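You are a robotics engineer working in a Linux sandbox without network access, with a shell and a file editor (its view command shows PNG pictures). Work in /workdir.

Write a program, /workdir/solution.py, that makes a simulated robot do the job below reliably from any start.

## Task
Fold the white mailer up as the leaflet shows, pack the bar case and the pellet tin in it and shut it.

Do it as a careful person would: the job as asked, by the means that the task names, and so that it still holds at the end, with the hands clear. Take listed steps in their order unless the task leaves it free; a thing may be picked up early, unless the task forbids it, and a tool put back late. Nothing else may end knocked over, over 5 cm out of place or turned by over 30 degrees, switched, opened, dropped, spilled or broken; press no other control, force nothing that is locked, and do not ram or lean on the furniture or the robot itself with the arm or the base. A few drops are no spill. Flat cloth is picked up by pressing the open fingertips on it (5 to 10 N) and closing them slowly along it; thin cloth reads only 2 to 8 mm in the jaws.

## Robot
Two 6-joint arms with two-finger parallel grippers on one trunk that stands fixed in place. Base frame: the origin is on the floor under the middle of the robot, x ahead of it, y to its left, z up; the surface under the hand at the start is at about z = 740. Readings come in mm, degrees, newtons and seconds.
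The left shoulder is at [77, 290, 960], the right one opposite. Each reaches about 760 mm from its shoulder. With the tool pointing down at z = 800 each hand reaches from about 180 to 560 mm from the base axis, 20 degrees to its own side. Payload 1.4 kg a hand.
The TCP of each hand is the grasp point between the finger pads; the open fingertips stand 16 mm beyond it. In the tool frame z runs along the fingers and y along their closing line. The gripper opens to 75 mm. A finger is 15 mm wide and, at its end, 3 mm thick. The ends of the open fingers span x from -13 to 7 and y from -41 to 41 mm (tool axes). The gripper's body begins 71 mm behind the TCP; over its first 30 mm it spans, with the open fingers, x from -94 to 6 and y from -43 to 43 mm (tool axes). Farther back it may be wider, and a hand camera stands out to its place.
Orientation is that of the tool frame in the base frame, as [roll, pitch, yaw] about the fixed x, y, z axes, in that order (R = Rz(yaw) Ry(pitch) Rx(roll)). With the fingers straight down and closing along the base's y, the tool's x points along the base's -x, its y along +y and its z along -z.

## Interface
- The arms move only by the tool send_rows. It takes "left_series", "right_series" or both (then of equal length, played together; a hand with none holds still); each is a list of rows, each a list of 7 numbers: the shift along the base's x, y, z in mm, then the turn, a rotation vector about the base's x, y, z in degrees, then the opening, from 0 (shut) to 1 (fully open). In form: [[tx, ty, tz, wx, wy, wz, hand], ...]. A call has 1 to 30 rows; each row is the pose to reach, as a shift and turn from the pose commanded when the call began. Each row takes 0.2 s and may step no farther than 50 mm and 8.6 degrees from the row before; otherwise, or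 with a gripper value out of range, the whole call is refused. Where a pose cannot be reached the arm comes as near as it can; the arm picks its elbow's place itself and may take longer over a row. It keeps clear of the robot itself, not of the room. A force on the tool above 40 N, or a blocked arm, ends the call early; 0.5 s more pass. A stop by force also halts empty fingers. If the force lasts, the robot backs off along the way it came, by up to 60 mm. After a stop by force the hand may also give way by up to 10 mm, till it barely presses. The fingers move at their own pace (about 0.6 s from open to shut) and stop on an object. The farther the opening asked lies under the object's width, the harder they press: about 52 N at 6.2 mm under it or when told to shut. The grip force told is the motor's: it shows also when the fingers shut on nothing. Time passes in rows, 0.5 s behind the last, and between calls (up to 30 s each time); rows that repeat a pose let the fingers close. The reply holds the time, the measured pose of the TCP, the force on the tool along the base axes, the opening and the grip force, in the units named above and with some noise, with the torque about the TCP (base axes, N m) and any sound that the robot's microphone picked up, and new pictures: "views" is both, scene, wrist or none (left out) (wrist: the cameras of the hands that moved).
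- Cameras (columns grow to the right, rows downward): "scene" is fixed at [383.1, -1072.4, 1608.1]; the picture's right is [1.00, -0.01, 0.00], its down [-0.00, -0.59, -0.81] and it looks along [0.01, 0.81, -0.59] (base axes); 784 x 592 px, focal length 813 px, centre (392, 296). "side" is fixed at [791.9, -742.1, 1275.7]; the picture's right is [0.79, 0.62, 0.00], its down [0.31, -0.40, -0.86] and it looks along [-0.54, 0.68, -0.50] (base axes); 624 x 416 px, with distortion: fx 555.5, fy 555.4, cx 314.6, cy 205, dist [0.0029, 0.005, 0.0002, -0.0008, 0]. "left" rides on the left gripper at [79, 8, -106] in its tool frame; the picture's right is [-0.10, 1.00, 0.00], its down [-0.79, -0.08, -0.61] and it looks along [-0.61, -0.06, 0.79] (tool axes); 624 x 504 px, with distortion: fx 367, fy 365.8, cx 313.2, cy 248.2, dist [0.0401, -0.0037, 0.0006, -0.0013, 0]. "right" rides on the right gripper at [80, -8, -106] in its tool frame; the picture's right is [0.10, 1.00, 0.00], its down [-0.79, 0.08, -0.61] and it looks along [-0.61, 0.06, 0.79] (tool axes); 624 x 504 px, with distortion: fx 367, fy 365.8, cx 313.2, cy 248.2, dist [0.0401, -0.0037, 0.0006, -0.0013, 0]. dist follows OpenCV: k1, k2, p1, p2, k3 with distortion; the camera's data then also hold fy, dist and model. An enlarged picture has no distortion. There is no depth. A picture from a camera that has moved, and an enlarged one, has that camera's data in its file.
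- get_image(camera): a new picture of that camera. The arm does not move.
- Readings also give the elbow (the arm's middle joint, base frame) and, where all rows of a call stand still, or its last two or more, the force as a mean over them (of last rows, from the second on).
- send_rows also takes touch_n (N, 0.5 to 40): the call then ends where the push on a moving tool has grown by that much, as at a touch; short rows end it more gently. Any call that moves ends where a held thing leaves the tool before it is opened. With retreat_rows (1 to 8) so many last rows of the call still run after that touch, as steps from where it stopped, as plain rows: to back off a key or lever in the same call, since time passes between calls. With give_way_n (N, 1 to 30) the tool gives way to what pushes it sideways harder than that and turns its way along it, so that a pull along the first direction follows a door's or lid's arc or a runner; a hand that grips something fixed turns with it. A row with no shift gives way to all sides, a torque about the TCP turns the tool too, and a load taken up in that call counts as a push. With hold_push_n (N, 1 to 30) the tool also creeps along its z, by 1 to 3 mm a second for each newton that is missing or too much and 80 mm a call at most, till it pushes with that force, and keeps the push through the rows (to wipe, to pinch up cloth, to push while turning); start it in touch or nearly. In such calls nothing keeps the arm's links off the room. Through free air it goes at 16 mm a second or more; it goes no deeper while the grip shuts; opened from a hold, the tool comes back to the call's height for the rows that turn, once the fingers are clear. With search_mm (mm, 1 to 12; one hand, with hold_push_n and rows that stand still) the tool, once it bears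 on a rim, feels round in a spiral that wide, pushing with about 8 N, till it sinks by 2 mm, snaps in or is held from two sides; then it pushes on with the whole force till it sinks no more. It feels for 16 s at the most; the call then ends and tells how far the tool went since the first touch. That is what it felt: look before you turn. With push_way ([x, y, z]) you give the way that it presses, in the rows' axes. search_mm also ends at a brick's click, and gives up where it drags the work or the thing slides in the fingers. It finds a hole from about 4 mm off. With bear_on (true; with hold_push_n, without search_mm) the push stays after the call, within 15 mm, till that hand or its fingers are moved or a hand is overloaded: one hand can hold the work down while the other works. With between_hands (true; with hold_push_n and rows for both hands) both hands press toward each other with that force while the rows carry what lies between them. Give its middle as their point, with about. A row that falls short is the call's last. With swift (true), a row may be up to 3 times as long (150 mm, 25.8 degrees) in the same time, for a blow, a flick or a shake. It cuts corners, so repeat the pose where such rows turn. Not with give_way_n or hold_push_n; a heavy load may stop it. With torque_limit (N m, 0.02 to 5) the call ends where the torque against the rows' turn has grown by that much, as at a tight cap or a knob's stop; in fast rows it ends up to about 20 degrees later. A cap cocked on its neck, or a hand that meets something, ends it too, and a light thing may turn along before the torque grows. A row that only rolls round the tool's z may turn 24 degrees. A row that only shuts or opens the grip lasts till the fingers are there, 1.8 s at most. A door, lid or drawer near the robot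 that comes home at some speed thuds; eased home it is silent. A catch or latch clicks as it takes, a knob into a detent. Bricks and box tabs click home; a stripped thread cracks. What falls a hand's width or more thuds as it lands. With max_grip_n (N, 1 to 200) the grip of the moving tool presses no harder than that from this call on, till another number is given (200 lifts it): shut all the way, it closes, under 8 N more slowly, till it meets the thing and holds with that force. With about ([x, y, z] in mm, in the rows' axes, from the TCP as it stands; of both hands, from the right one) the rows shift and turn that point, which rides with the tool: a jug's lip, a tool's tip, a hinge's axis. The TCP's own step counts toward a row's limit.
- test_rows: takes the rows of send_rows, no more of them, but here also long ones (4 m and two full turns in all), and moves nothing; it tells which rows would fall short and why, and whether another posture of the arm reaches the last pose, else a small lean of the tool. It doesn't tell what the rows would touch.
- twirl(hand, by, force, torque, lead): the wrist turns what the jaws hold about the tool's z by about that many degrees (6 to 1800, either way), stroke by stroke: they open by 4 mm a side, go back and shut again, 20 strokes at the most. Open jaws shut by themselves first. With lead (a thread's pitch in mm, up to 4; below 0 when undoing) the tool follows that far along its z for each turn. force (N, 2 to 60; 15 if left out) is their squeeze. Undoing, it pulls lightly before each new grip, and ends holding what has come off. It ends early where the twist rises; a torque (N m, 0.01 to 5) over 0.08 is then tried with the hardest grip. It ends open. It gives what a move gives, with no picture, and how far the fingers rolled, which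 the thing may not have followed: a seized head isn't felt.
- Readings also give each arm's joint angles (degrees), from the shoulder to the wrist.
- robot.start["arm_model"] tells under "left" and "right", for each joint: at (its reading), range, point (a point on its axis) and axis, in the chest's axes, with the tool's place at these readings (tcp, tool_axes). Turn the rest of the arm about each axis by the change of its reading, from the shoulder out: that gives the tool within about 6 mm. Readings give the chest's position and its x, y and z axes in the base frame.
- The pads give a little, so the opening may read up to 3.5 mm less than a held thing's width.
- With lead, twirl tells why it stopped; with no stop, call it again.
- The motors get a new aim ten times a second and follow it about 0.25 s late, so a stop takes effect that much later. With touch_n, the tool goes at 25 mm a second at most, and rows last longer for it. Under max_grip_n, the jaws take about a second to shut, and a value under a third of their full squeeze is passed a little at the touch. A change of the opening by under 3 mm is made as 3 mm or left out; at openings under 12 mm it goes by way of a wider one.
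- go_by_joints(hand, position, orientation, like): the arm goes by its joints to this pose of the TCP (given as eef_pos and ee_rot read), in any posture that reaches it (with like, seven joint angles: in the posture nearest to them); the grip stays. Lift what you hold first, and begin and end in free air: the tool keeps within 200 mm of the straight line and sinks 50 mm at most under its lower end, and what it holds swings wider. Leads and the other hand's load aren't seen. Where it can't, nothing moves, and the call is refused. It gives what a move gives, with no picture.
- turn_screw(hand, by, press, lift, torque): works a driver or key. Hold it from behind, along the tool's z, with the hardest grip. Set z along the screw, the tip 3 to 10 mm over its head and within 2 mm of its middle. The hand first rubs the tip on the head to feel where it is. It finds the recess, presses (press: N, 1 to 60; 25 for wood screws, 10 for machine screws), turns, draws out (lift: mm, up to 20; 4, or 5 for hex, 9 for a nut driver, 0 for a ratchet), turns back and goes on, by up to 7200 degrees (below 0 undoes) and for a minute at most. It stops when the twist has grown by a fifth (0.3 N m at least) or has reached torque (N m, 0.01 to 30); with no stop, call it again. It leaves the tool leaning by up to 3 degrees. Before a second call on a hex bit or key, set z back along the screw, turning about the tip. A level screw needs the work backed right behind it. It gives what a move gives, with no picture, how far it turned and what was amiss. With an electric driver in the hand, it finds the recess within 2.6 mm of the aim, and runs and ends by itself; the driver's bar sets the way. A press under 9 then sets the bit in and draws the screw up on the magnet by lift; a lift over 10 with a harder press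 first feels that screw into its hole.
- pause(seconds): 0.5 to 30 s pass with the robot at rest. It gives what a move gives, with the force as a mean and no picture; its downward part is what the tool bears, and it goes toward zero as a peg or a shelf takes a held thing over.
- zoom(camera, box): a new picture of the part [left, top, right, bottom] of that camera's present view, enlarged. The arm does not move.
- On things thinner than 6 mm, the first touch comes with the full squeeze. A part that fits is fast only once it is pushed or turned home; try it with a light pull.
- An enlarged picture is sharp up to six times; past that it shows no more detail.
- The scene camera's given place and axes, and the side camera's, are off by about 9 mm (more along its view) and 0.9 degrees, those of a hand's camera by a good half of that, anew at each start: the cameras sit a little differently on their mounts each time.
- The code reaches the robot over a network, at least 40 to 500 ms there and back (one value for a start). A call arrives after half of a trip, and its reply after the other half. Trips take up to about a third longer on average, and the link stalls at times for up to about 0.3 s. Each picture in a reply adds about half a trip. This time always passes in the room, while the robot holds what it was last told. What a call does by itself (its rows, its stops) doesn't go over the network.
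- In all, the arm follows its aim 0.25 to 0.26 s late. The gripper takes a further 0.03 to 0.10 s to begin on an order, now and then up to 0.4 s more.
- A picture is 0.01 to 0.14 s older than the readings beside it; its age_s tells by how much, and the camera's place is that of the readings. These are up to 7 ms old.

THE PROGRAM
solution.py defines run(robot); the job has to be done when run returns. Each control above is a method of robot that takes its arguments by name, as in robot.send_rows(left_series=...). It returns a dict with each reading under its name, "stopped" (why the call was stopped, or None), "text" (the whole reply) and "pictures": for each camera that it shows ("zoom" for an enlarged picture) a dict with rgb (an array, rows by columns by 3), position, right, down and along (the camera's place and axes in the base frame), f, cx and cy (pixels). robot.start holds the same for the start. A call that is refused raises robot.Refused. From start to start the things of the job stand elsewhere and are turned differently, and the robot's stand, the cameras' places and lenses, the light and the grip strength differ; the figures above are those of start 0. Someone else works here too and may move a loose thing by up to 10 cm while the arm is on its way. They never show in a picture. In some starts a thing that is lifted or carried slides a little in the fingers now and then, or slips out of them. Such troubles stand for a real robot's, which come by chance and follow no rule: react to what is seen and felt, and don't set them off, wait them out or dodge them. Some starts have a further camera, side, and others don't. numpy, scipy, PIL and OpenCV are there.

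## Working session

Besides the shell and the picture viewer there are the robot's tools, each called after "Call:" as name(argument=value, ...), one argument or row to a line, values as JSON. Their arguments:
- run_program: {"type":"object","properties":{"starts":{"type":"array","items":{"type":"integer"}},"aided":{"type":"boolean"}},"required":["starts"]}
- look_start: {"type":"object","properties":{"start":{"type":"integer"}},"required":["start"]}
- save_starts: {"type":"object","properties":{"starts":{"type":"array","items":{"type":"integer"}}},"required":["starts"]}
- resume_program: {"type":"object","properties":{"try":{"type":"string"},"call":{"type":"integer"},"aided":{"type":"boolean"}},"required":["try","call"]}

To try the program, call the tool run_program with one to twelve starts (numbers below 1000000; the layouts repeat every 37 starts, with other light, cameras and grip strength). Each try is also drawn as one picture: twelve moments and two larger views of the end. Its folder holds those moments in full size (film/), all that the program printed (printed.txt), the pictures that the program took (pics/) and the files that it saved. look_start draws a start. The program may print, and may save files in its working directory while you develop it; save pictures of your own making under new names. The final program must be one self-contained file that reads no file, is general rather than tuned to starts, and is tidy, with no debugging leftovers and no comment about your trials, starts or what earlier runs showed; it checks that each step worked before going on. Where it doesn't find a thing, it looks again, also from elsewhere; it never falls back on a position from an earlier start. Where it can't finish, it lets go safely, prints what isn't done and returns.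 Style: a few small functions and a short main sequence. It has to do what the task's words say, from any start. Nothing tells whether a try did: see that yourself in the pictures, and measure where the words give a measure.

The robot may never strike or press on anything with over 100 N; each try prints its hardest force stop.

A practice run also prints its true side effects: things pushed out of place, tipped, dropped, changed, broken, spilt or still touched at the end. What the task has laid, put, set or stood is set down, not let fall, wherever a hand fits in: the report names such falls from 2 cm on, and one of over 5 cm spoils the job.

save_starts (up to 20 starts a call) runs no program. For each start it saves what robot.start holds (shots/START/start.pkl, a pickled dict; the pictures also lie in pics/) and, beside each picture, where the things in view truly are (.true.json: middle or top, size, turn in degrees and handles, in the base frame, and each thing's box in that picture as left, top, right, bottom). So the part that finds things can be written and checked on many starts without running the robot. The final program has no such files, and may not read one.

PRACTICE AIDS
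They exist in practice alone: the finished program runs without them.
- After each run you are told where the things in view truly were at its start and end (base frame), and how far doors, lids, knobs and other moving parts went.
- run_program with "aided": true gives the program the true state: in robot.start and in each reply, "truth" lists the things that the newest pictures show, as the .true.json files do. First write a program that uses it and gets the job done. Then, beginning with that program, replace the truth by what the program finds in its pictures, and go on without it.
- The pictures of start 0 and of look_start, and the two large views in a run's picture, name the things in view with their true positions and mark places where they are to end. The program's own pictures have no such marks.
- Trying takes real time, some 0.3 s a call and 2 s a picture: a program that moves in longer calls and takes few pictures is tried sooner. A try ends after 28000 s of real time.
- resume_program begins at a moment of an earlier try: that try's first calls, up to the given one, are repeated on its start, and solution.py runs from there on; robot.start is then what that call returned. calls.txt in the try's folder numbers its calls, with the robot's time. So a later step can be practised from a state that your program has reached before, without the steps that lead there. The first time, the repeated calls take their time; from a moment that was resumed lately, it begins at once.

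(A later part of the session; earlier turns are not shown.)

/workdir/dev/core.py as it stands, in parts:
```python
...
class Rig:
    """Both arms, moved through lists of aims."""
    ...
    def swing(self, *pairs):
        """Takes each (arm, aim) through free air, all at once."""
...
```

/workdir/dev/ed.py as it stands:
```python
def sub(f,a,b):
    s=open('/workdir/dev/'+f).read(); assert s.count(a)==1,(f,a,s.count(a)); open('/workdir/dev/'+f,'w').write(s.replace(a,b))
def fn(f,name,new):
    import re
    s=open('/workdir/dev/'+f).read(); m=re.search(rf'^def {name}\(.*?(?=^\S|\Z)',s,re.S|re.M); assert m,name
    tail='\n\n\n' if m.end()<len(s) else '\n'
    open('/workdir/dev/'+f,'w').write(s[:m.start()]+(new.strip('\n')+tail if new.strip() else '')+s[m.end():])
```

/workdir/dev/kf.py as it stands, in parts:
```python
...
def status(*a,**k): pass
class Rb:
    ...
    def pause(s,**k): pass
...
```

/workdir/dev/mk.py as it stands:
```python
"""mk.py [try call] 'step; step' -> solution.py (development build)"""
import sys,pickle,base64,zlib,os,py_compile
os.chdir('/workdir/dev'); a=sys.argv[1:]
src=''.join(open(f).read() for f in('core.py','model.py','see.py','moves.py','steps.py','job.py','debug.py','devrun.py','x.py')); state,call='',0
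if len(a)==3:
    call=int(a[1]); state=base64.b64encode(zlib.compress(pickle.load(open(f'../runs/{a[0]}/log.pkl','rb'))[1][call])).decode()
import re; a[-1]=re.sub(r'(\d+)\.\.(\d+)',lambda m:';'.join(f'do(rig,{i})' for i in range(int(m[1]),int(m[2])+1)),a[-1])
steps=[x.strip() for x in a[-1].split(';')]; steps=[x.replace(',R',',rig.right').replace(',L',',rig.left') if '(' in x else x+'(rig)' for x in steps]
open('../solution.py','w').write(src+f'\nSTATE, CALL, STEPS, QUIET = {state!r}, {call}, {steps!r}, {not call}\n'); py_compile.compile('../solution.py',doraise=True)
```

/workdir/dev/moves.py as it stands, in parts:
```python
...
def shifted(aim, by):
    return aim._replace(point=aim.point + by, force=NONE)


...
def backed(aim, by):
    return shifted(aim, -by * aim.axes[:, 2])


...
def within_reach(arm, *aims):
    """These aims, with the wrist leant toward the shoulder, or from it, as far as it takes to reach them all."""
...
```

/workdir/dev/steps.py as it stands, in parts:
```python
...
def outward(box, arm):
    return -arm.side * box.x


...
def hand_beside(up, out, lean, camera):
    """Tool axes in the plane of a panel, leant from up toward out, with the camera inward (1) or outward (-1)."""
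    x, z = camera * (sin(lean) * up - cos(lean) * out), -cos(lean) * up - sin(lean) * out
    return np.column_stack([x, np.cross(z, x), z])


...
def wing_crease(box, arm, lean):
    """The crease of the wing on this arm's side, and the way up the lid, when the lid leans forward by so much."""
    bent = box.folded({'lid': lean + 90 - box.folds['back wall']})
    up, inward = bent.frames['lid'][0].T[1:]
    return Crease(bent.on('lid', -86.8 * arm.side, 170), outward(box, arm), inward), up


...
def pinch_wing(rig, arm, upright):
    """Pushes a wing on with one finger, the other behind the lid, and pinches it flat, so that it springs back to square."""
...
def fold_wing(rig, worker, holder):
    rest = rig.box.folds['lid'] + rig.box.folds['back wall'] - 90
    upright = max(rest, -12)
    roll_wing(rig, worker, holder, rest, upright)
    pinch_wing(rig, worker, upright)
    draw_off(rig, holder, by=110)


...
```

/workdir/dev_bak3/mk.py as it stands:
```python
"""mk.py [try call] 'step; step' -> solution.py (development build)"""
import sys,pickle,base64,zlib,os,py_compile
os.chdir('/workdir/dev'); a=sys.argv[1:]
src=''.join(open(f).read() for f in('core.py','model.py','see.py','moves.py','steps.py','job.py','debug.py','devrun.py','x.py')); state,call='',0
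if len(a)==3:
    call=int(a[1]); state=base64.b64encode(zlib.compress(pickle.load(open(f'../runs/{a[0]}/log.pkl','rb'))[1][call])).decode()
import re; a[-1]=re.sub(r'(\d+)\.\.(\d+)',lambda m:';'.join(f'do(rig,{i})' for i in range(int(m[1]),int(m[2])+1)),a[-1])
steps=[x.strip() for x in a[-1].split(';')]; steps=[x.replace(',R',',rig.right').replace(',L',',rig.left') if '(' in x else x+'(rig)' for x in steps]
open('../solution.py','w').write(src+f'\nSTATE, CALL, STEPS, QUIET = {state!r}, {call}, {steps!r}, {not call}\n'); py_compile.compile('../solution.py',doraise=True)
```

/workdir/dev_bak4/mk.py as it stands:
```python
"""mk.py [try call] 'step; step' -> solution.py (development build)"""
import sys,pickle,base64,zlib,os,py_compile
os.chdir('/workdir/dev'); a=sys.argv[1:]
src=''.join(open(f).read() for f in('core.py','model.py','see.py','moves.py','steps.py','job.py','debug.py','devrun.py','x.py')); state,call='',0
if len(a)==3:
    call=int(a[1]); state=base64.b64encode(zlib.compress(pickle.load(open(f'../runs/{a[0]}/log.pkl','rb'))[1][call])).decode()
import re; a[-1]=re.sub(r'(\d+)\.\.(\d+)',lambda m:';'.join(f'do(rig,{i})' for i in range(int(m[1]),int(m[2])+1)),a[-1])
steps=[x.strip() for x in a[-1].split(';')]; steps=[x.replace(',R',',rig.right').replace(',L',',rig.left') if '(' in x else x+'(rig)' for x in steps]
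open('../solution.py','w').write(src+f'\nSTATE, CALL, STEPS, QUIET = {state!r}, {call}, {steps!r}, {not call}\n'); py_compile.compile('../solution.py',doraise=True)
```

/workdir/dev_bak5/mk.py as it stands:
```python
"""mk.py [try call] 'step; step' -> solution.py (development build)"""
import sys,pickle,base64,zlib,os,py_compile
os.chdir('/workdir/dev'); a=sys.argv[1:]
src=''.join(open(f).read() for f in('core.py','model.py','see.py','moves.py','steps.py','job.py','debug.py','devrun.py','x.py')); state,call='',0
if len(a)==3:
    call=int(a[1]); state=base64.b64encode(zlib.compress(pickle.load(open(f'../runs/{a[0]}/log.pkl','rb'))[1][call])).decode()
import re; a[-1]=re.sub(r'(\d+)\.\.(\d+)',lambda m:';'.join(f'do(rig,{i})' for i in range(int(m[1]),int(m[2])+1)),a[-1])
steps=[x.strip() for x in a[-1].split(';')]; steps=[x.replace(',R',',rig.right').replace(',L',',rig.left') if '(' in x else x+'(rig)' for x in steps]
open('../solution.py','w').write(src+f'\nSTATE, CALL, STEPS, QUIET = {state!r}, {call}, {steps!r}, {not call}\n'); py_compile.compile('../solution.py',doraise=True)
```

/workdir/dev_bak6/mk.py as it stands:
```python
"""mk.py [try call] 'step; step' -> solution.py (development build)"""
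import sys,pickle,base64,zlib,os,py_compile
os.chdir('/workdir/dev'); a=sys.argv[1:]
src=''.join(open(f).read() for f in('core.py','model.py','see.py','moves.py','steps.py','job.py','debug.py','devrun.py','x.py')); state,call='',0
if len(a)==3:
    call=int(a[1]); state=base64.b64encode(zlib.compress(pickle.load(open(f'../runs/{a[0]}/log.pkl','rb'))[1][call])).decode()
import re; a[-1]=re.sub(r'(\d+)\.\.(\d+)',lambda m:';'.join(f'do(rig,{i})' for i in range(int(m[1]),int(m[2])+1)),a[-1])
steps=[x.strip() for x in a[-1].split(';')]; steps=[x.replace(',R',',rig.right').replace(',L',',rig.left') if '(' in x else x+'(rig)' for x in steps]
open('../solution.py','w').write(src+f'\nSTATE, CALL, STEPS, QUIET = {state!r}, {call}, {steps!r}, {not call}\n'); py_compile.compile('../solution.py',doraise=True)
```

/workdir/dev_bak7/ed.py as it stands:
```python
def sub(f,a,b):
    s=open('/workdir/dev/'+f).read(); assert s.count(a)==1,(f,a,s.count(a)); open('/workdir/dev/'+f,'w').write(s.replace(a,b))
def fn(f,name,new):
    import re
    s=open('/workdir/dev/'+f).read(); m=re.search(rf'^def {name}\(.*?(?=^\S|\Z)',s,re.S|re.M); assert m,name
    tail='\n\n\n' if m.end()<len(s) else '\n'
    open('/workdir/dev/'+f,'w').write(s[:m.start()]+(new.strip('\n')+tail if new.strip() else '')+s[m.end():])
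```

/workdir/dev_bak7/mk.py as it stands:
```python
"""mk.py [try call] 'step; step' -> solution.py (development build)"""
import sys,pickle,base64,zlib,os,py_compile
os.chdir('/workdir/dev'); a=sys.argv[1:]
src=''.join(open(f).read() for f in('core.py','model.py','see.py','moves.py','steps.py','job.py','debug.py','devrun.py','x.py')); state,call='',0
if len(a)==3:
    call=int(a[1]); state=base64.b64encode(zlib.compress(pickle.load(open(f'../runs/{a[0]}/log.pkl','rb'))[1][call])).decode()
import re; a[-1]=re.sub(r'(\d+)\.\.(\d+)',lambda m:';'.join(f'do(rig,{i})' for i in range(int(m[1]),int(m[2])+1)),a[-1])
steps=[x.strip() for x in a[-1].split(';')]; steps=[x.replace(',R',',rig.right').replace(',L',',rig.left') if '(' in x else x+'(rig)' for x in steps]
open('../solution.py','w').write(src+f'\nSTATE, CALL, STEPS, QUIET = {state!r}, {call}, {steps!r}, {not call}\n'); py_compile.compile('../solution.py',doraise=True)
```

Call:
resume_program(
  try="037_start115",
  call=305,
  aided=true,
)

```text
start 115: the program ran to its end; ended at 719 s after 19 calls; force stops 0; side effects: sample mailer is still touched; sample mailer lid is still touched; sample mailer front is still touched; sample mailer left dust is still touched; picture: runs/041_start115/film.png
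truly, at the start (base frame, mm): white mailer middle [445.0, -133.0, 741.0], turned -118.0 degrees; bar case middle [571.0, 193.0, 748.0], turned -64.0 degrees; white mailer inside top [449.0, -134.0, 743.0], turned -118.0 degrees; pellet tin middle [498.0, -456.0, 748.0], turned 138.0 degrees; white mailer right inner wall middle [352.0, -305.0, 741.0], turned to 0.0 degrees (shut 90.0, open 0.0); white mailer right wall top middle [368.0, -276.0, 741.0], turned to 0.0 degrees (shut 90.0, open 0.0); white mailer right outer wall middle [384.0, -246.0, 741.0], turned to -0.0 degrees (shut 90.0, open 0.0); white mailer right front ear middle [316.0, -198.0, 741.0], turned to -0.0 degrees (shut 90.0, open 0.0); white mailer right back ear middle [462.0, -276.0, 741.0], turned to 0.0 degrees (shut 90.0, open 0.0)
truly, at the end (base frame, mm): white mailer middle [344.0, -5.0, 741.0], turned -91.0 degrees; bar case middle [373.0, -10.0, 751.0], turned -91.0 degrees; white mailer inside top [348.0, -5.0, 743.0], turned -91.0 degrees; pellet tin middle [326.0, -10.0, 751.0], turned 151.0 degrees; white mailer left lid wing middle [405.0, 100.0, 856.0], turned to 29.4 degrees (shut 90.0, open 0.0); white mailer right inner wall middle [342.0, -96.0, 774.0], turned to 98.2 degrees (shut 90.0, open 0.0); white mailer right outer wall middle [342.0, -103.0, 772.0], turned to 89.6 degrees (shut 90.0, open 0.0); white mailer right wall top middle [342.0, -100.0, 803.0], turned to 81.1 degrees (shut 90.0, open 0.0); white mailer front wall middle [289.0, -4.0, 772.0], turned to 89.2 degrees (shut 90.0, open 0.0); white mailer lid middle [413.0, -6.0, 853.0], turned to -17.7 degrees (shut 90.0, open 0.0); white mailer back wall middle [398.0, -6.0, 772.0], turned to 90.2 degrees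 (shut 90.0, open 0.0); white mailer tuck flap middle [415.0, -6.0, 925.0], turned to 49.0 degrees (shut 90.0, open 0.0); white mailer left wall top middle [346.0, 90.0, 803.0], turned to 80.9 degrees (shut 90.0, open 0.0); white mailer left back ear middle [376.0, 90.0, 771.0], turned to 89.5 degrees (shut 90.0, open 0.0); white mailer right lid wing middle [391.0, -88.0, 859.0], turned to 101.6 degrees (shut 90.0, open 0.0); white mailer left inner wall middle [346.0, 86.0, 774.0], turned to 98.4 degrees (shut 90.0, open 0.0)
truly, parts that move: white mailer right inner wall turns from 90 (shut) to 0 (open) degrees: 0 at the start, 0 to 98.2 on the way, 98.2 at the end; white mailer right wall top turns from 90 (shut) to 0 (open) degrees: 0 at the start, 0 to 81.1 on the way, 81.1 at the end; white mailer right outer wall turns from 90 (shut) to 0 (open) degrees: -0 at the start, -0 to 89.6 on the way, 89.6 at the end; white mailer right front ear turns from 90 (shut) to 0 (open) degrees: -0 at the start, -0 to 89.5 on the way, 89.5 at the end; white mailer right back ear turns from 90 (shut) to 0 (open) degrees: 0 at the start, 0 to 89.5 on the way, 89.5 at the end; white mailer right lid wing turns from 90 (shut) to 0 (open) degrees: 101.7 at the start, 101.6 to 101.7 on the way, 101.6 at the end; white mailer left lid wing turns from 90 (shut) to 0 (open) degrees: 0 at the start, 0 to 87.1 on the way, 29.4 at the end; white mailer tuck flap turns from 90 (shut) to 0 (open) degrees: 49 at the start, 49 to 49 on the way, 49 at the end
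gripped: box 356,-1,271 FW90 BW90 lid-29 TF50 RFE90 RBE83 RLW101 ROW87 RWT60 RIW83 LFE85 LBE84 LOW86 LWT78 LIW85 | at343,-5,-91 RLW102 RWT81 LLW1 lid-28 RIW98 ROW90 RFE90 TF49 RBE90 FW89 BW91 LWT81 LIW98 LFE90 LBE90 LOW90 @b4,30,10,0 @p5,-18,10 | L -114,64,118 e -4,-1,2 F 0,-0,0 w2 | R 45,-9,6 e -0,-2,3 F -2,3,-20
rolled: LLW87 lid-12 BW90 | L -83,36,127 e 4,-6,6 F 1,2,-4 w2
let go: LLW43 lid-20 | L -154,16,165 e -4,-5,2 F -1,-1,-0 w45
== 311 roll_wing(rig,rig.left,rig.right,-29,-12)
swung: | L -181,56,120 e -4,-3,2 F 1,1,0 w20
push: | L -125,54,119 e -3,-5,1 F 1,-2,1 w20
push: LLW59 | L -114,34,124 e -2,-6,2 F 1,-1,0 w35
push: LLW43 | L -98,23,128 e 1,-7,5 F 1,-2,0 w54
push: | L -82,26,128 e 2,-4,5 F 0,-0,-1 w54
push: | L -68,37,129 e 1,2,7 F 1,2,-1 w45
push: at344,-5,-91 LLW29 lid-18 @b4,29,10,0 | L -60,50,126 e -3,4,5 F 1,-1,-0 w28
== 324 pinch_wing(rig,rig.left,-12)
```

```bash
cd /workdir/dev; : > x.py; cat > /tmp/e.py <<'E'
import sys; sys.path.insert(0,'/workdir/dev')
from ed import *
fn('steps.py','pinch_wing','''def pinch_wing(rig, arm, rest, upright):
    """Pushes a wing on with one finger, the other behind the lid, and pinches it flat, so that it springs back to square.
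    The lid, which has sunk back a little since the roll, comes upright again on the way."""
    def push(angle, radius, width, force=0):
        lean = np.interp(angle, (100, 150), (max(rest, upright - 8), upright))
        (wing, _), (_, up) = wing_crease(rig.box, arm, lean), wing_crease(rig.box, arm, upright)
        axes = hand_beside(up, wing.out, 50, 1)
        return within_reach(arm, wing.push(angle, radius, axes, force, width, np.sign(axes[:, 1] @ wing.toward)))[0]
    stages = (20, 34, 20), (50, 31, 35, 1), (75, 30, 52, 2), (100, 30, 52, 3), (125, 33, 44, 3), (150, 36, 28, 2)
    path = [push(*stage) for stage in stages]
    rig.swing((arm, *within_reach(arm, shifted(path[0], 55 * outward(rig.box, arm)))))
    rig.move(arm, *path, step=12)
    rig.move(arm, push(176, 36, 0), hold=4, max_grip_n=20)
    rig.robot.pause(seconds=6)
    status(rig, 'pinched')
    last = push(85, 42, 75)
    rig.move(arm, push(150, 36, 35), push(120, 39, 65), last, *within_reach(arm, backed(last, 50)), step=25, max_grip_n=200)
    status(rig, 'let go')
''')
sub('steps.py','pinch_wing(rig, worker, upright)','pinch_wing(rig, worker, rest, upright)')
E
python3 /tmp/e.py; cat > x.py <<'E'
_move = Rig.move
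def move(self, arm, *aims, **k):
    if k.get('step') == 12 and len(aims) == 6:
        for aim in aims:
            _move(self, arm, aim, **k); status(self, 'push')
    else:
        _move(self, arm, *aims, **k)
Rig.move = move
E
python3 mk.py 037_start115 305 'do(rig,16); do(rig,17)'
```

```text
(no output)
```

Call:
resume_program(
  try="037_start115",
  call=305,
  aided=true,
)

```text
start 115: the program ran to its end; ended at 787 s after 37 calls; force stops 0; side effects: none; picture: runs/042_start115/film.png
truly, at the start (base frame, mm): white mailer middle [445.0, -133.0, 741.0], turned -118.0 degrees; bar case middle [571.0, 193.0, 748.0], turned -64.0 degrees; white mailer inside top [449.0, -134.0, 743.0], turned -118.0 degrees; pellet tin middle [498.0, -456.0, 748.0], turned 138.0 degrees; white mailer right inner wall middle [352.0, -305.0, 741.0], turned to 0.0 degrees (shut 90.0, open 0.0); white mailer right wall top middle [368.0, -276.0, 741.0], turned to 0.0 degrees (shut 90.0, open 0.0); white mailer right outer wall middle [384.0, -246.0, 741.0], turned to -0.0 degrees (shut 90.0, open 0.0); white mailer right front ear middle [316.0, -198.0, 741.0], turned to -0.0 degrees (shut 90.0, open 0.0); white mailer right back ear middle [462.0, -276.0, 741.0], turned to 0.0 degrees (shut 90.0, open 0.0)
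truly, at the end (base frame, mm): bar case middle [367.0, -15.0, 751.0], turned -87.0 degrees; white mailer right wall top middle [342.0, -107.0, 803.0], turned to 81.1 degrees (shut 90.0, open 0.0); white mailer left wall top middle [332.0, 83.0, 803.0], turned to 80.9 degrees (shut 90.0, open 0.0); white mailer right lid wing middle [342.0, -95.0, 778.0], turned to 101.4 degrees (shut 90.0, open 0.0); white mailer right outer wall middle [342.0, -111.0, 772.0], turned to 89.6 degrees (shut 90.0, open 0.0); white mailer right inner wall middle [342.0, -104.0, 774.0], turned to 98.2 degrees (shut 90.0, open 0.0); white mailer left lid wing middle [334.0, 70.0, 778.0], turned to 101.7 degrees (shut 90.0, open 0.0); white mailer left outer wall middle [332.0, 86.0, 772.0], turned to 89.6 degrees (shut 90.0, open 0.0); white mailer left inner wall middle [332.0, 79.0, 774.0], turned to 98.4 degrees (shut 90.0, open 0.0); white mailer left back ear middle [362.0, 84.0, 770.0], turned to 89.5 degrees (shut 90.0, open 0.0); white mailer lid middle [337.0, -12.0, 800.0], turned to 91.5 degrees (shut 90.0, open 0.0); white mailer back wall middle [390.0, -9.0, 772.0], turned to 91.0 degrees (shut 90.0, open 0.0); white mailer front wall middle [283.0, -15.0, 772.0], turned to 89.3 degrees (shut 90.0, open 0.0); white mailer tuck flap middle [286.0, -15.0, 771.0], turned to 88.1 degrees (shut 90.0, open 0.0)
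truly, parts that move: white mailer right inner wall turns from 90 (shut) to 0 (open) degrees: 0 at the start, 0 to 98.2 on the way, 98.2 at the end; white mailer right wall top turns from 90 (shut) to 0 (open) degrees: 0 at the start, 0 to 81.1 on the way, 81.1 at the end; white mailer right outer wall turns from 90 (shut) to 0 (open) degrees: -0 at the start, -0 to 89.6 on the way, 89.6 at the end; white mailer right front ear turns from 90 (shut) to 0 (open) degrees: -0 at the start, -0 to 89.5 on the way, 89.5 at the end; white mailer right back ear turns from 90 (shut) to 0 (open) degrees: 0 at the start, 0 to 89.5 on the way, 89.5 at the end; white mailer right lid wing turns from 90 (shut) to 0 (open) degrees: 101.7 at the start, 101.4 to 101.7 on the way, 101.4 at the end; white mailer left lid wing turns from 90 (shut) to 0 (open) degrees: 0 at the start, 0 to 172 on the way, 101.7 at the end; white mailer tuck flap turns from 90 (shut) to 0 (open) degrees: 49 at the start, 49 to 115.5 on the way, 88.1 at the end
gripped: box 356,-1,271 FW90 BW90 lid-29 TF50 RFE90 RBE83 RLW101 ROW87 RWT60 RIW83 LFE85 LBE84 LOW86 LWT78 LIW85 | at343,-5,-91 RLW102 RWT81 LLW1 lid-28 RIW98 ROW90 RFE90 TF49 RBE90 FW90 BW91 LWT81 LIW98 LFE90 LBE90 LOW90 @b4,30,10,0 @p5,-18,10 | L -115,63,117 e -5,-2,1 F 0,0,0 w2 | R 45,-9,7 e -0,-2,4 F -2,3,-19
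rolled: LLW87 lid-12 BW90 | L -83,36,127 e 3,-6,6 F 1,3,-3 w2
let go: LLW43 lid-20 BW89 | L -154,16,166 e -4,-4,2 F 1,0,-0 w45
push: | L -123,60,119 e -3,-5,2 F 1,-1,-0 w20
push: LLW56 | L -111,46,124 e -2,-7,2 F 1,-2,1 w35
push: LLW75 BW90 | L -99,41,127 e -1,-5,4 F 0,-0,-0 w52
push: LLW93 lid-22 | L -86,41,127 e -1,-3,3 F 2,-2,-0 w52
push: LLW111 lid-25 | L -73,43,126 e -2,1,3 F 3,-1,-0 w44
push: LLW134 lid-19 | L -65,51,123 e -8,5,3 F 2,-0,1 w28
pinched: LLW172 lid-11 BW91 | L -59,58,120 e -8,-2,3 F 3,0,-0 w6
let go: LLW102 lid-23 FW89 | L -135,38,160 e -3,-3,-0 F 1,-2,1
seen: box 357,-2,270 FW89 BW90 lid-22 TF51 RFE90 RBE83 RLW101 ROW87 RWT59 RIW83 LFE84 LBE83 LLW99 LOW86 LWT77 LIW85 |
== 325 do(rig,16)
lid: lid41 TF68 | L -192,76,133 e -6,-2,1 F 0,-1,-0 | R -4,-53,136 e -4,-1,1 F 1,-1,-3 w69
lid: at343,-5,-90 lid43 TF81 @b5,30,10,-1 | L 1,55,44 e -3,-3,2 F -1,-3,0 | R -3,-51,123 e -3,1,1 F 1,1,-2 w65
lid: lid46 TF92 | R -3,-48,113 e -3,-1,1 F 1,1,-3 w58
lid: lid49 TF108 | L 1,53,44 e -3,-5,2 F 0,-2,-1 | R -3,-41,102 e -3,-1,0 F 1,2,-3 w52
lid: lid52 TF116 @b5,30,10,0 @p5,-17,10 | R -3,-38,96 e -3,-6,0 F -0,4,-3 w45
lid: at344,-7,-88 lid62 @b4,30,10,-1 @p3,-17,10 | R -0,-41,80 e -0,-4,-1 F -0,4,-3 w42
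lid: at345,-7,-88 lid70 FW90 @b4,29,10,-1 @p3,-18,10 | R -0,-42,62 e -0,-3,-2 F -0,5,-2 w46
lid: at337,-12,-87 RLW101 lid92 TF88 FW89 @b5,30,10,0 | L -191,76,136 e -5,-2,4 F -0,-1,-0 | R 7,-11,65 e 7,-5,2 F -1,2,-18 w55
seen: box 351,-10,274 FW90 BW90 lid88 TF91 RFE90 RBE84 RLW101 ROW87 RWT59 RIW82 LFE84 LBE83 LLW99 LOW89 LWT79 LIW85 |
== 342 do(rig,17)
```

```bash
cd /workdir/dev; : > x.py; python3 mk.py '0..17'; cp -r /workdir/dev /workdir/dev_bak8
```

```text
(no output)
```

Call:
run_program(
  starts=[148,151,164,166,167,171,172,174,178,180],
  aided=true,
)

```text
start 148: the program ran to its end; ended at 763 s after 301 calls; force stops 1, the hardest at 40 N; side effects: none; picture: runs/043_start148/film.png
truly, at the start (base frame, mm): white mailer middle [317.0, -29.0, 741.0], turned -44.0 degrees; bar case middle [300.0, 367.0, 748.0], turned -77.0 degrees; white mailer inside top [320.0, -26.0, 743.0], turned -44.0 degrees; pellet tin middle [401.0, -360.0, 748.0], turned -40.0 degrees; white mailer left back ear middle [290.0, 113.0, 741.0], turned to 0.0 degrees (shut 90.0, open 0.0); white mailer left lid wing middle [355.0, 168.0, 741.0], turned to 0.0 degrees (shut 90.0, open 0.0); white mailer right front ear middle [345.0, -171.0, 741.0], turned to -0.0 degrees (shut 90.0, open 0.0); white mailer left outer wall middle [224.0, 61.0, 741.0], turned to -0.0 degrees (shut 90.0, open 0.0); white mailer front wall middle [259.0, -89.0, 741.0], turned to 0.0 degrees (shut 90.0, open 0.0); white mailer left wall top middle [200.0, 84.0, 741.0], turned to 0.0 degrees (shut 90.0, open 0.0); white mailer back wall middle [376.0, 32.0, 741.0], turned to -0.0 degrees (shut 90.0, open 0.0); white mailer lid middle [434.0, 92.0, 741.0], turned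 to -0.0 degrees (shut 90.0, open 0.0); white mailer left inner wall middle [176.0, 107.0, 741.0], turned to 0.0 degrees (shut 90.0, open 0.0); white mailer right outer wall middle [410.0, -118.0, 741.0], turned to -0.0 degrees (shut 90.0, open 0.0); white mailer right wall top middle [434.0, -142.0, 741.0], turned to 0.0 degrees (shut 90.0, open 0.0); white mailer tuck flap middle [489.0, 149.0, 741.0], turned to -0.0 degrees (shut 90.0, open 0.0)
truly, at the end (base frame, mm): white mailer middle [344.0, 5.0, 741.0], turned -85.0 degrees; bar case middle [374.0, 10.0, 751.0], turned 95.0 degrees; white mailer inside top [348.0, 5.0, 743.0], turned -85.0 degrees; pellet tin middle [327.0, 3.0, 751.0], turned -22.0 degrees; white mailer right wall top middle [353.0, -90.0, 803.0], turned to 80.8 degrees (shut 90.0, open 0.0); white mailer left wall top middle [335.0, 100.0, 803.0], turned to 80.9 degrees (shut 90.0, open 0.0); white mailer right lid wing middle [352.0, -77.0, 778.0], turned to 101.9 degrees (shut 90.0, open 0.0); white mailer left lid wing middle [337.0, 87.0, 778.0], turned to 101.9 degrees (shut 90.0, open 0.0); white mailer left outer wall middle [335.0, 103.0, 772.0], turned to 89.6 degrees (shut 90.0, open 0.0); white mailer right outer wall middle [353.0, -93.0, 772.0], turned to 89.6 degrees (shut 90.0, open 0.0); white mailer left inner wall middle [335.0, 96.0, 774.0], turned to 98.3 degrees (shut 90.0, open 0.0); white mailer right inner wall middle [352.0, -86.0, 774.0], turned to 98.4 degrees (shut 90.0, open 0.0); white mailer left back ear middle [365.0, 102.0, 770.0], turned to 89.5 degrees (shut 90.0, open 0.0); white mailer right front ear middle [322.0, -93.0, 771.0], turned to 89.5 degrees (shut 90.0, open 0.0); white mailer right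 back ear middle [382.0, -87.0, 770.0], turned to 89.5 degrees (shut 90.0, open 0.0); white mailer left front ear middle [305.0, 97.0, 771.0], turned to 89.5 degrees (shut 90.0, open 0.0)
truly, parts that move: white mailer left back ear turns from 90 (shut) to 0 (open) degrees: 0 at the start, -27.9 to 171.8 on the way, 89.5 at the end; white mailer left lid wing turns from 90 (shut) to 0 (open) degrees: 0 at the start, -1.1 to 172 on the way, 101.9 at the end; white mailer right front ear turns from 90 (shut) to 0 (open) degrees: -0 at the start, -55 to 171.9 on the way, 89.5 at the end; white mailer left outer wall turns from 90 (shut) to 0 (open) degrees: -0 at the start, -0.1 to 90.4 on the way, 89.6 at the end; white mailer front wall turns from 90 (shut) to 0 (open) degrees: 0 at the start, 0 to 153.9 on the way, 89.3 at the end; white mailer left wall top turns from 90 (shut) to 0 (open) degrees: 0 at the start, 0 to 99.3 on the way, 80.9 at the end; white mailer back wall turns from 90 (shut) to 0 (open) degrees: -0 at the start, -0.2 to 146.4 on the way, 91.1 at the end; white mailer lid turns from 90 (shut) to 0 (open) degrees: -0 at the start, -52 to 91.4 on the way, 91.4 at the end

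start 151: the program ran to its end; ended at 820 s after 327 calls; force stops 0; side effects: none; picture: runs/043_start151/film.png
truly, at the start (base frame, mm): white mailer middle [483.0, -65.0, 741.0], turned 2.0 degrees; bar case middle [363.0, 310.0, 748.0], turned 138.0 degrees; white mailer inside top [483.0, -61.0, 743.0], turned 2.0 degrees; pellet tin middle [533.0, -338.0, 748.0], turned -179.0 degrees; white mailer left front ear middle [367.0, -151.0, 741.0], turned to -0.0 degrees (shut 90.0, open 0.0); white mailer left inner wall middle [287.0, -70.0, 741.0], turned to -0.0 degrees (shut 90.0, open 0.0); white mailer left wall top middle [321.0, -69.0, 741.0], turned to -0.0 degrees (shut 90.0, open 0.0); white mailer left outer wall middle [354.0, -68.0, 741.0], turned to -0.0 degrees (shut 90.0, open 0.0); white mailer left back ear middle [363.0, 15.0, 741.0], turned to 0.0 degrees (shut 90.0, open 0.0); white mailer left lid wing middle [370.0, 100.0, 741.0], turned to 0.0 degrees (shut 90.0, open 0.0); white mailer front wall middle [486.0, -149.0, 741.0], turned to 0.0 degrees (shut 90.0, open 0.0); white mailer lid middle [479.0, 102.0, 741.0], turned to -0.0 degrees (shut 90.0, open 0.0); white mailer back wall middle [481.0, 20.0, 741.0], turned to -0.0 degrees (shut 90.0, open 0.0); white mailer tuck flap middle [477.0, 182.0, 741.0], turned to -0.0 degrees (shut 90.0, open 0.0); white mailer right front ear middle [604.0, -145.0, 741.0], turned to -0.0 degrees (shut 90.0, open 0.0); white mailer right outer wall middle [612.0, -62.0, 741.0], turned to -0.0 degrees (shut 90.0, open 0.0)
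truly, at the end (base frame, mm): white mailer middle [342.0, 5.0, 741.0], turned -85.0 degrees; bar case middle [372.0, -5.0, 751.0], turned 94.0 degrees; white mailer inside top [346.0, 6.0, 743.0], turned -85.0 degrees; pellet tin middle [325.0, -1.0, 751.0], turned -168.0 degrees; white mailer right wall top middle [350.0, -90.0, 803.0], turned to 86.0 degrees (shut 90.0, open 0.0); white mailer left wall top middle [334.0, 100.0, 803.0], turned to 81.8 degrees (shut 90.0, open 0.0); white mailer right lid wing middle [350.0, -77.0, 778.0], turned to 101.6 degrees (shut 90.0, open 0.0); white mailer right outer wall middle [350.0, -93.0, 772.0], turned to 89.6 degrees (shut 90.0, open 0.0); white mailer right inner wall middle [350.0, -86.0, 773.0], turned to 93.3 degrees (shut 90.0, open 0.0); white mailer left lid wing middle [336.0, 87.0, 778.0], turned to 101.8 degrees (shut 90.0, open 0.0); white mailer left outer wall middle [333.0, 103.0, 772.0], turned to 89.6 degrees (shut 90.0, open 0.0); white mailer left inner wall middle [334.0, 96.0, 773.0], turned to 97.4 degrees (shut 90.0, open 0.0); white mailer right back ear middle [380.0, -87.0, 770.0], turned to 89.5 degrees (shut 90.0, open 0.0); white mailer right front ear middle [320.0, -92.0, 771.0], turned to 89.5 degrees (shut 90.0, open 0.0); white mailer left back ear middle [363.0, 103.0, 770.0], turned to 89.5 degrees (shut 90.0, open 0.0); white mailer left front ear middle [303.0, 97.0, 771.0], turned to 89.5 degrees (shut 90.0, open 0.0)
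truly, parts that move: white mailer left front ear turns from 90 (shut) to 0 (open) degrees: -0 at the start, -65.1 to 171.9 on the way, 89.5 at the end; white mailer left inner wall turns from 90 (shut) to 0 (open) degrees: -0 at the start, -0 to 111.1 on the way, 97.4 at the end; white mailer left wall top turns from 90 (shut) to 0 (open) degrees: -0 at the start, -0 to 99.4 on the way, 81.8 at the end; white mailer left outer wall turns from 90 (shut) to 0 (open) degrees: -0 at the start, -0.1 to 90.4 on the way, 89.6 at the end; white mailer left back ear turns from 90 (shut) to 0 (open) degrees: 0 at the start, -32.4 to 162 on the way, 89.5 at the end; white mailer left lid wing turns from 90 (shut) to 0 (open) degrees: 0 at the start, 0 to 172 on the way, 101.8 at the end; white mailer front wall turns from 90 (shut) to 0 (open) degrees: 0 at the start, 0 to 157 on the way, 89.3 at the end; white mailer lid turns from 90 (shut) to 0 (open) degrees: -0 at the start, -54.4 to 91.5 on the way, 91.5 at the end
Trying to shut the lid, the lid does not come down.

start 164: the program ran to its end; ended at 658 s after 282 calls; force stops 0; side effects: none; picture: runs/043_start164/film.png
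truly, at the start (base frame, mm): white mailer middle [393.0, 46.0, 741.0], turned -103.0 degrees; bar case middle [326.0, 329.0, 748.0], turned 161.0 degrees; white mailer inside top [397.0, 45.0, 743.0], turned -103.0 degrees; pellet tin middle [318.0, -239.0, 748.0], turned 3.0 degrees; white mailer left front ear middle [338.0, 180.0, 741.0], turned to -0.0 degrees (shut 90.0, open 0.0); white mailer front wall middle [311.0, 64.0, 741.0], turned to 0.0 degrees (shut 90.0, open 0.0); white mailer right front ear middle [286.0, -52.0, 741.0], turned to -0.0 degrees (shut 90.0, open 0.0); white mailer left outer wall middle [421.0, 172.0, 741.0], turned to -0.0 degrees (shut 90.0, open 0.0); white mailer left wall top middle [428.0, 205.0, 741.0], turned to 0.0 degrees (shut 90.0, open 0.0); white mailer right outer wall middle [365.0, -80.0, 741.0], turned to -0.0 degrees (shut 90.0, open 0.0); white mailer right wall top middle [358.0, -113.0, 741.0], turned to 0.0 degrees (shut 90.0, open 0.0); white mailer right inner wall middle [350.0, -146.0, 741.0], turned to 0.0 degrees (shut 90.0, open 0.0); white mailer left inner wall middle [436.0, 237.0, 741.0], turned to 0.0 degrees (shut 90.0, open 0.0); white mailer left back ear middle [500.0, 144.0, 741.0], turned to 0.0 degrees (shut 90.0, open 0.0); white mailer back wall middle [476.0, 27.0, 741.0], turned to -0.0 degrees (shut 90.0, open 0.0); white mailer right back ear middle [448.0, -88.0, 741.0], turned to 0.0 degrees (shut 90.0, open 0.0)
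truly, at the end (base frame, mm): white mailer middle [348.0, -12.0, 741.0], turned -86.0 degrees; white mailer inside top [352.0, -12.0, 743.0], turned -86.0 degrees; pellet tin middle [331.0, -17.0, 751.0], turned -7.0 degrees; white mailer left wall top middle [342.0, 83.0, 803.0], turned to 81.4 degrees (shut 90.0, open 0.0); white mailer right wall top middle [354.0, -107.0, 803.0], turned to 81.7 degrees (shut 90.0, open 0.0); white mailer left lid wing middle [344.0, 70.0, 778.0], turned to 101.5 degrees (shut 90.0, open 0.0); white mailer right lid wing middle [354.0, -95.0, 778.0], turned to 101.7 degrees (shut 90.0, open 0.0); white mailer left outer wall middle [342.0, 86.0, 772.0], turned to 89.6 degrees (shut 90.0, open 0.0); white mailer left inner wall middle [342.0, 79.0, 774.0], turned to 97.8 degrees (shut 90.0, open 0.0); white mailer right outer wall middle [354.0, -111.0, 772.0], turned to 89.6 degrees (shut 90.0, open 0.0); white mailer left back ear middle [372.0, 84.0, 770.0], turned to 89.5 degrees (shut 90.0, open 0.0); white mailer right inner wall middle [353.0, -104.0, 774.0], turned to 97.5 degrees (shut 90.0, open 0.0); white mailer right front ear middle [323.0, -109.0, 771.0], turned to 89.5 degrees (shut 90.0, open 0.0); white mailer right back ear middle [383.0, -106.0, 770.0], turned to 89.5 degrees (shut 90.0, open 0.0); white mailer left front ear middle [311.0, 81.0, 771.0], turned to 89.5 degrees (shut 90.0, open 0.0); white mailer lid middle [348.0, -12.0, 800.0], turned to 91.5 degrees (shut 90.0, open 0.0)
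truly, parts that move: white mailer left front ear turns from 90 (shut) to 0 (open) degrees: -0 at the start, -32.6 to 172 on the way, 89.5 at the end; white mailer front wall turns from 90 (shut) to 0 (open) degrees: 0 at the start, 0 to 148 on the way, 89.3 at the end; white mailer right front ear turns from 90 (shut) to 0 (open) degrees: -0 at the start, -32.6 to 172 on the way, 89.5 at the end; white mailer left outer wall turns from 90 (shut) to 0 (open) degrees: -0 at the start, -0.1 to 90.4 on the way, 89.6 at the end; white mailer left wall top turns from 90 (shut) to 0 (open) degrees: 0 at the start, 0 to 99.2 on the way, 81.4 at the end; white mailer right outer wall turns from 90 (shut) to 0 (open) degrees: -0 at the start, -0.1 to 90.4 on the way, 89.6 at the end; white mailer right wall top turns from 90 (shut) to 0 (open) degrees: 0 at the start, 0 to 95.3 on the way, 81.7 at the end; white mailer right inner wall turns from 90 (shut) to 0 (open) degrees: 0 at the start, 0 to 107.8 on the way, 97.5 at the end

start 166: the program ran to its end; ended at 852 s after 334 calls; force stops 0; side effects: none; picture: runs/043_start166/film.png
truly, at the start (base frame, mm): white mailer middle [421.0, 50.0, 741.0], turned -91.0 degrees; bar case middle [316.0, 280.0, 748.0], turned 22.0 degrees; white mailer inside top [425.0, 50.0, 743.0], turned -91.0 degrees; pellet tin middle [334.0, -201.0, 748.0], turned -62.0 degrees; white mailer left front ear middle [340.0, 170.0, 741.0], turned to -0.0 degrees (shut 90.0, open 0.0); white mailer left outer wall middle [423.0, 179.0, 741.0], turned to -0.0 degrees (shut 90.0, open 0.0); white mailer left wall top middle [423.0, 213.0, 741.0], turned to 0.0 degrees (shut 90.0, open 0.0); white mailer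 left inner wall middle [424.0, 246.0, 741.0], turned to 0.0 degrees (shut 90.0, open 0.0); white mailer front wall middle [337.0, 51.0, 741.0], turned to 0.0 degrees (shut 90.0, open 0.0); white mailer left back ear middle [506.0, 168.0, 741.0], turned to 0.0 degrees (shut 90.0, open 0.0); white mailer right front ear middle [337.0, -67.0, 741.0], turned to -0.0 degrees (shut 90.0, open 0.0); white mailer back wall middle [506.0, 49.0, 741.0], turned to -0.0 degrees (shut 90.0, open 0.0); white mailer right outer wall middle [420.0, -79.0, 741.0], turned to -0.0 degrees (shut 90.0, open 0.0); white mailer right wall top middle [420.0, -113.0, 741.0], turned to 0.0 degrees (shut 90.0, open 0.0); white mailer right inner wall middle [419.0, -146.0, 741.0], turned to 0.0 degrees (shut 90.0, open 0.0); white mailer left lid wing middle [591.0, 158.0, 741.0], turned to 0.0 degrees (shut 90.0, open 0.0)
truly, at the end (base frame, mm): white mailer middle [353.0, 8.0, 741.0], turned -82.0 degrees; bar case middle [382.0, 7.0, 751.0], turned -84.0 degrees; white mailer inside top [357.0, 9.0, 743.0], turned -82.0 degrees; pellet tin middle [333.0, 6.0, 751.0], turned -76.0 degrees; white mailer left wall top middle [341.0, 103.0, 803.0], turned to 81.5 degrees (shut 90.0, open 0.0); white mailer right wall top middle [366.0, -86.0, 803.0], turned to 86.9 degrees (shut 90.0, open 0.0); white mailer left lid wing middle [343.0, 90.0, 778.0], turned to 101.7 degrees (shut 90.0, open 0.0); white mailer right lid wing middle [366.0, -73.0, 778.0], turned to 101.8 degrees (shut 90.0, open 0.0); white mailer left outer wall middle [340.0, 106.0, 772.0], turned to 89.6 degrees (shut 90.0, open 0.0); white mailer right outer wall middle [367.0, -89.0, 772.0], turned to 89.6 degrees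 (shut 90.0, open 0.0); white mailer left inner wall middle [341.0, 99.0, 774.0], turned to 97.7 degrees (shut 90.0, open 0.0); white mailer left back ear middle [370.0, 106.0, 770.0], turned to 89.5 degrees (shut 90.0, open 0.0); white mailer right inner wall middle [366.0, -82.0, 773.0], turned to 92.4 degrees (shut 90.0, open 0.0); white mailer right front ear middle [336.0, -90.0, 771.0], turned to 89.5 degrees (shut 90.0, open 0.0); white mailer right back ear middle [396.0, -82.0, 770.0], turned to 89.5 degrees (shut 90.0, open 0.0); white mailer left front ear middle [310.0, 98.0, 771.0], turned to 89.5 degrees (shut 90.0, open 0.0)
truly, parts that move: white mailer left front ear turns from 90 (shut) to 0 (open) degrees: -0 at the start, -27.9 to 171.9 on the way, 89.5 at the end; white mailer left outer wall turns from 90 (shut) to 0 (open) degrees: -0 at the start, -0.1 to 90.4 on the way, 89.6 at the end; white mailer left wall top turns from 90 (shut) to 0 (open) degrees: 0 at the start, 0 to 99.5 on the way, 81.5 at the end; white mailer left inner wall turns from 90 (shut) to 0 (open) degrees: 0 at the start, 0 to 109.5 on the way, 97.7 at the end; white mailer front wall turns from 90 (shut) to 0 (open) degrees: 0 at the start, 0 to 146.9 on the way, 89.3 at the end; white mailer left back ear turns from 90 (shut) to 0 (open) degrees: 0 at the start, -27.9 to 169.7 on the way, 89.5 at the end; white mailer right front ear turns from 90 (shut) to 0 (open) degrees: -0 at the start, -27.9 to 169.8 on the way, 89.5 at the end; white mailer back wall turns from 90 (shut) to 0 (open) degrees: -0 at the start, -0.2 to 146.7 on the way, 91 at the end
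Trying to fold the left lid wing, the fingers missed the card.

start 167: the program ran to its end; ended at 752 s after 288 calls; force stops 0; side effects: none; picture: runs/043_start167/film.png
truly, at the start (base frame, mm): white mailer middle [430.0, 81.0, 741.0], turned -96.0 degrees; bar case middle [541.0, 414.0, 748.0], turned 45.0 degrees; white mailer inside top [434.0, 81.0, 743.0], turned -96.0 degrees; pellet tin middle [376.0, -247.0, 748.0], turned 49.0 degrees; white mailer right front ear middle [335.0, -28.0, 741.0], turned to -0.0 degrees (shut 90.0, open 0.0); white mailer front wall middle [346.0, 90.0, 741.0], turned to 0.0 degrees (shut 90.0, open 0.0); white mailer right outer wall middle [416.0, -47.0, 741.0], turned to -0.0 degrees (shut 90.0, open 0.0); white mailer right wall top middle [413.0, -81.0, 741.0], turned to 0.0 degrees (shut 90.0, open 0.0); white mailer right inner wall middle [410.0, -114.0, 741.0], turned to 0.0 degrees (shut 90.0, open 0.0); white mailer right back ear middle [500.0, -45.0, 741.0], turned to 0.0 degrees (shut 90.0, open 0.0); white mailer left front ear middle [359.0, 208.0, 741.0], turned to -0.0 degrees (shut 90.0, open 0.0); white mailer back wall middle [514.0, 73.0, 741.0], turned to -0.0 degrees (shut 90.0, open 0.0); white mailer left outer wall middle [443.0, 210.0, 741.0], turned to -0.0 degrees (shut 90.0, open 0.0); white mailer right lid wing middle [585.0, -45.0, 741.0], turned to 0.0 degrees (shut 90.0, open 0.0); white mailer left wall top middle [446.0, 243.0, 741.0], turned to 0.0 degrees (shut 90.0, open 0.0); white mailer left inner wall middle [450.0, 276.0, 741.0], turned to 0.0 degrees (shut 90.0, open 0.0)
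truly, at the end (base frame, mm): white mailer middle [353.0, -1.0, 741.0], turned -88.0 degrees; bar case middle [384.0, -3.0, 751.0], turned -88.0 degrees; white mailer inside top [357.0, -1.0, 743.0], turned -88.0 degrees; pellet tin middle [336.0, -5.0, 751.0], turned 42.0 degrees; white mailer right wall top middle [357.0, -96.0, 803.0], turned to 83.6 degrees (shut 90.0, open 0.0); white mailer left wall top middle [349.0, 94.0, 803.0], turned to 81.0 degrees (shut 90.0, open 0.0); white mailer right lid wing middle [358.0, -83.0, 778.0], turned to 102.0 degrees (shut 90.0, open 0.0); white mailer right outer wall middle [357.0, -99.0, 772.0], turned to 89.6 degrees (shut 90.0, open 0.0); white mailer right inner wall middle [357.0, -92.0, 773.0], turned to 95.6 degrees (shut 90.0, open 0.0); white mailer left lid wing middle [351.0, 81.0, 778.0], turned to 101.8 degrees (shut 90.0, open 0.0); white mailer right back ear middle [387.0, -95.0, 770.0], turned to 89.5 degrees (shut 90.0, open 0.0); white mailer left outer wall middle [349.0, 97.0, 772.0], turned to 89.6 degrees (shut 90.0, open 0.0); white mailer right front ear middle [327.0, -97.0, 771.0], turned to 89.5 degrees (shut 90.0, open 0.0); white mailer left inner wall middle [349.0, 90.0, 774.0], turned to 98.3 degrees (shut 90.0, open 0.0); white mailer left back ear middle [379.0, 95.0, 770.0], turned to 89.5 degrees (shut 90.0, open 0.0); white mailer left front ear middle [318.0, 93.0, 771.0], turned to 89.5 degrees (shut 90.0, open 0.0)
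truly, parts that move: white mailer right front ear turns from 90 (shut) to 0 (open) degrees: -0 at the start, -27.9 to 171.3 on the way, 89.5 at the end; white mailer front wall turns from 90 (shut) to 0 (open) degrees: 0 at the start, 0 to 146.5 on the way, 89.3 at the end; white mailer right outer wall turns from 90 (shut) to 0 (open) degrees: -0 at the start, -0.1 to 90.4 on the way, 89.6 at the end; white mailer right wall top turns from 90 (shut) to 0 (open) degrees: 0 at the start, 0 to 98.1 on the way, 83.6 at the end; white mailer right inner wall turns from 90 (shut) to 0 (open) degrees: 0 at the start, 0 to 111.3 on the way, 95.6 at the end; white mailer right back ear turns from 90 (shut) to 0 (open) degrees: 0 at the start, -32.9 to 165.8 on the way, 89.5 at the end; white mailer left front ear turns from 90 (shut) to 0 (open) degrees: -0 at the start, -27.9 to 172 on the way, 89.5 at the end; white mailer back wall turns from 90 (shut) to 0 (open) degrees: -0 at the start, -0.1 to 148.1 on the way, 91 at the end

start 171: the program ran to its end; ended at 771 s after 324 calls; force stops 0; side effects: none; picture: runs/043_start171/film.png
truly, at the start (base frame, mm): white mailer middle [411.0, -41.0, 741.0], turned -59.0 degrees; bar case middle [463.0, 256.0, 748.0], turned -31.0 degrees; white mailer inside top [415.0, -39.0, 743.0], turned -59.0 degrees; pellet tin middle [497.0, -313.0, 748.0], turned 4.0 degrees; white mailer front wall middle [339.0, -84.0, 741.0], turned to 0.0 degrees (shut 90.0, open 0.0); white mailer left front ear middle [279.0, 18.0, 741.0], turned to -0.0 degrees (shut 90.0, open 0.0); white mailer left wall top middle [328.0, 99.0, 741.0], turned to 0.0 degrees (shut 90.0, open 0.0); white mailer left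 inner wall middle [311.0, 127.0, 741.0], turned to 0.0 degrees (shut 90.0, open 0.0); white mailer left outer wall middle [345.0, 70.0, 741.0], turned to -0.0 degrees (shut 90.0, open 0.0); white mailer right front ear middle [400.0, -186.0, 741.0], turned to -0.0 degrees (shut 90.0, open 0.0); white mailer left back ear middle [422.0, 103.0, 741.0], turned to 0.0 degrees (shut 90.0, open 0.0); white mailer right outer wall middle [477.0, -152.0, 741.0], turned to -0.0 degrees (shut 90.0, open 0.0); white mailer right wall top middle [494.0, -181.0, 741.0], turned to 0.0 degrees (shut 90.0, open 0.0); white mailer right inner wall middle [511.0, -210.0, 741.0], turned to 0.0 degrees (shut 90.0, open 0.0); white mailer back wall middle [484.0, 2.0, 741.0], turned to -0.0 degrees (shut 90.0, open 0.0); white mailer right back ear middle [543.0, -101.0, 741.0], turned to 0.0 degrees (shut 90.0, open 0.0)
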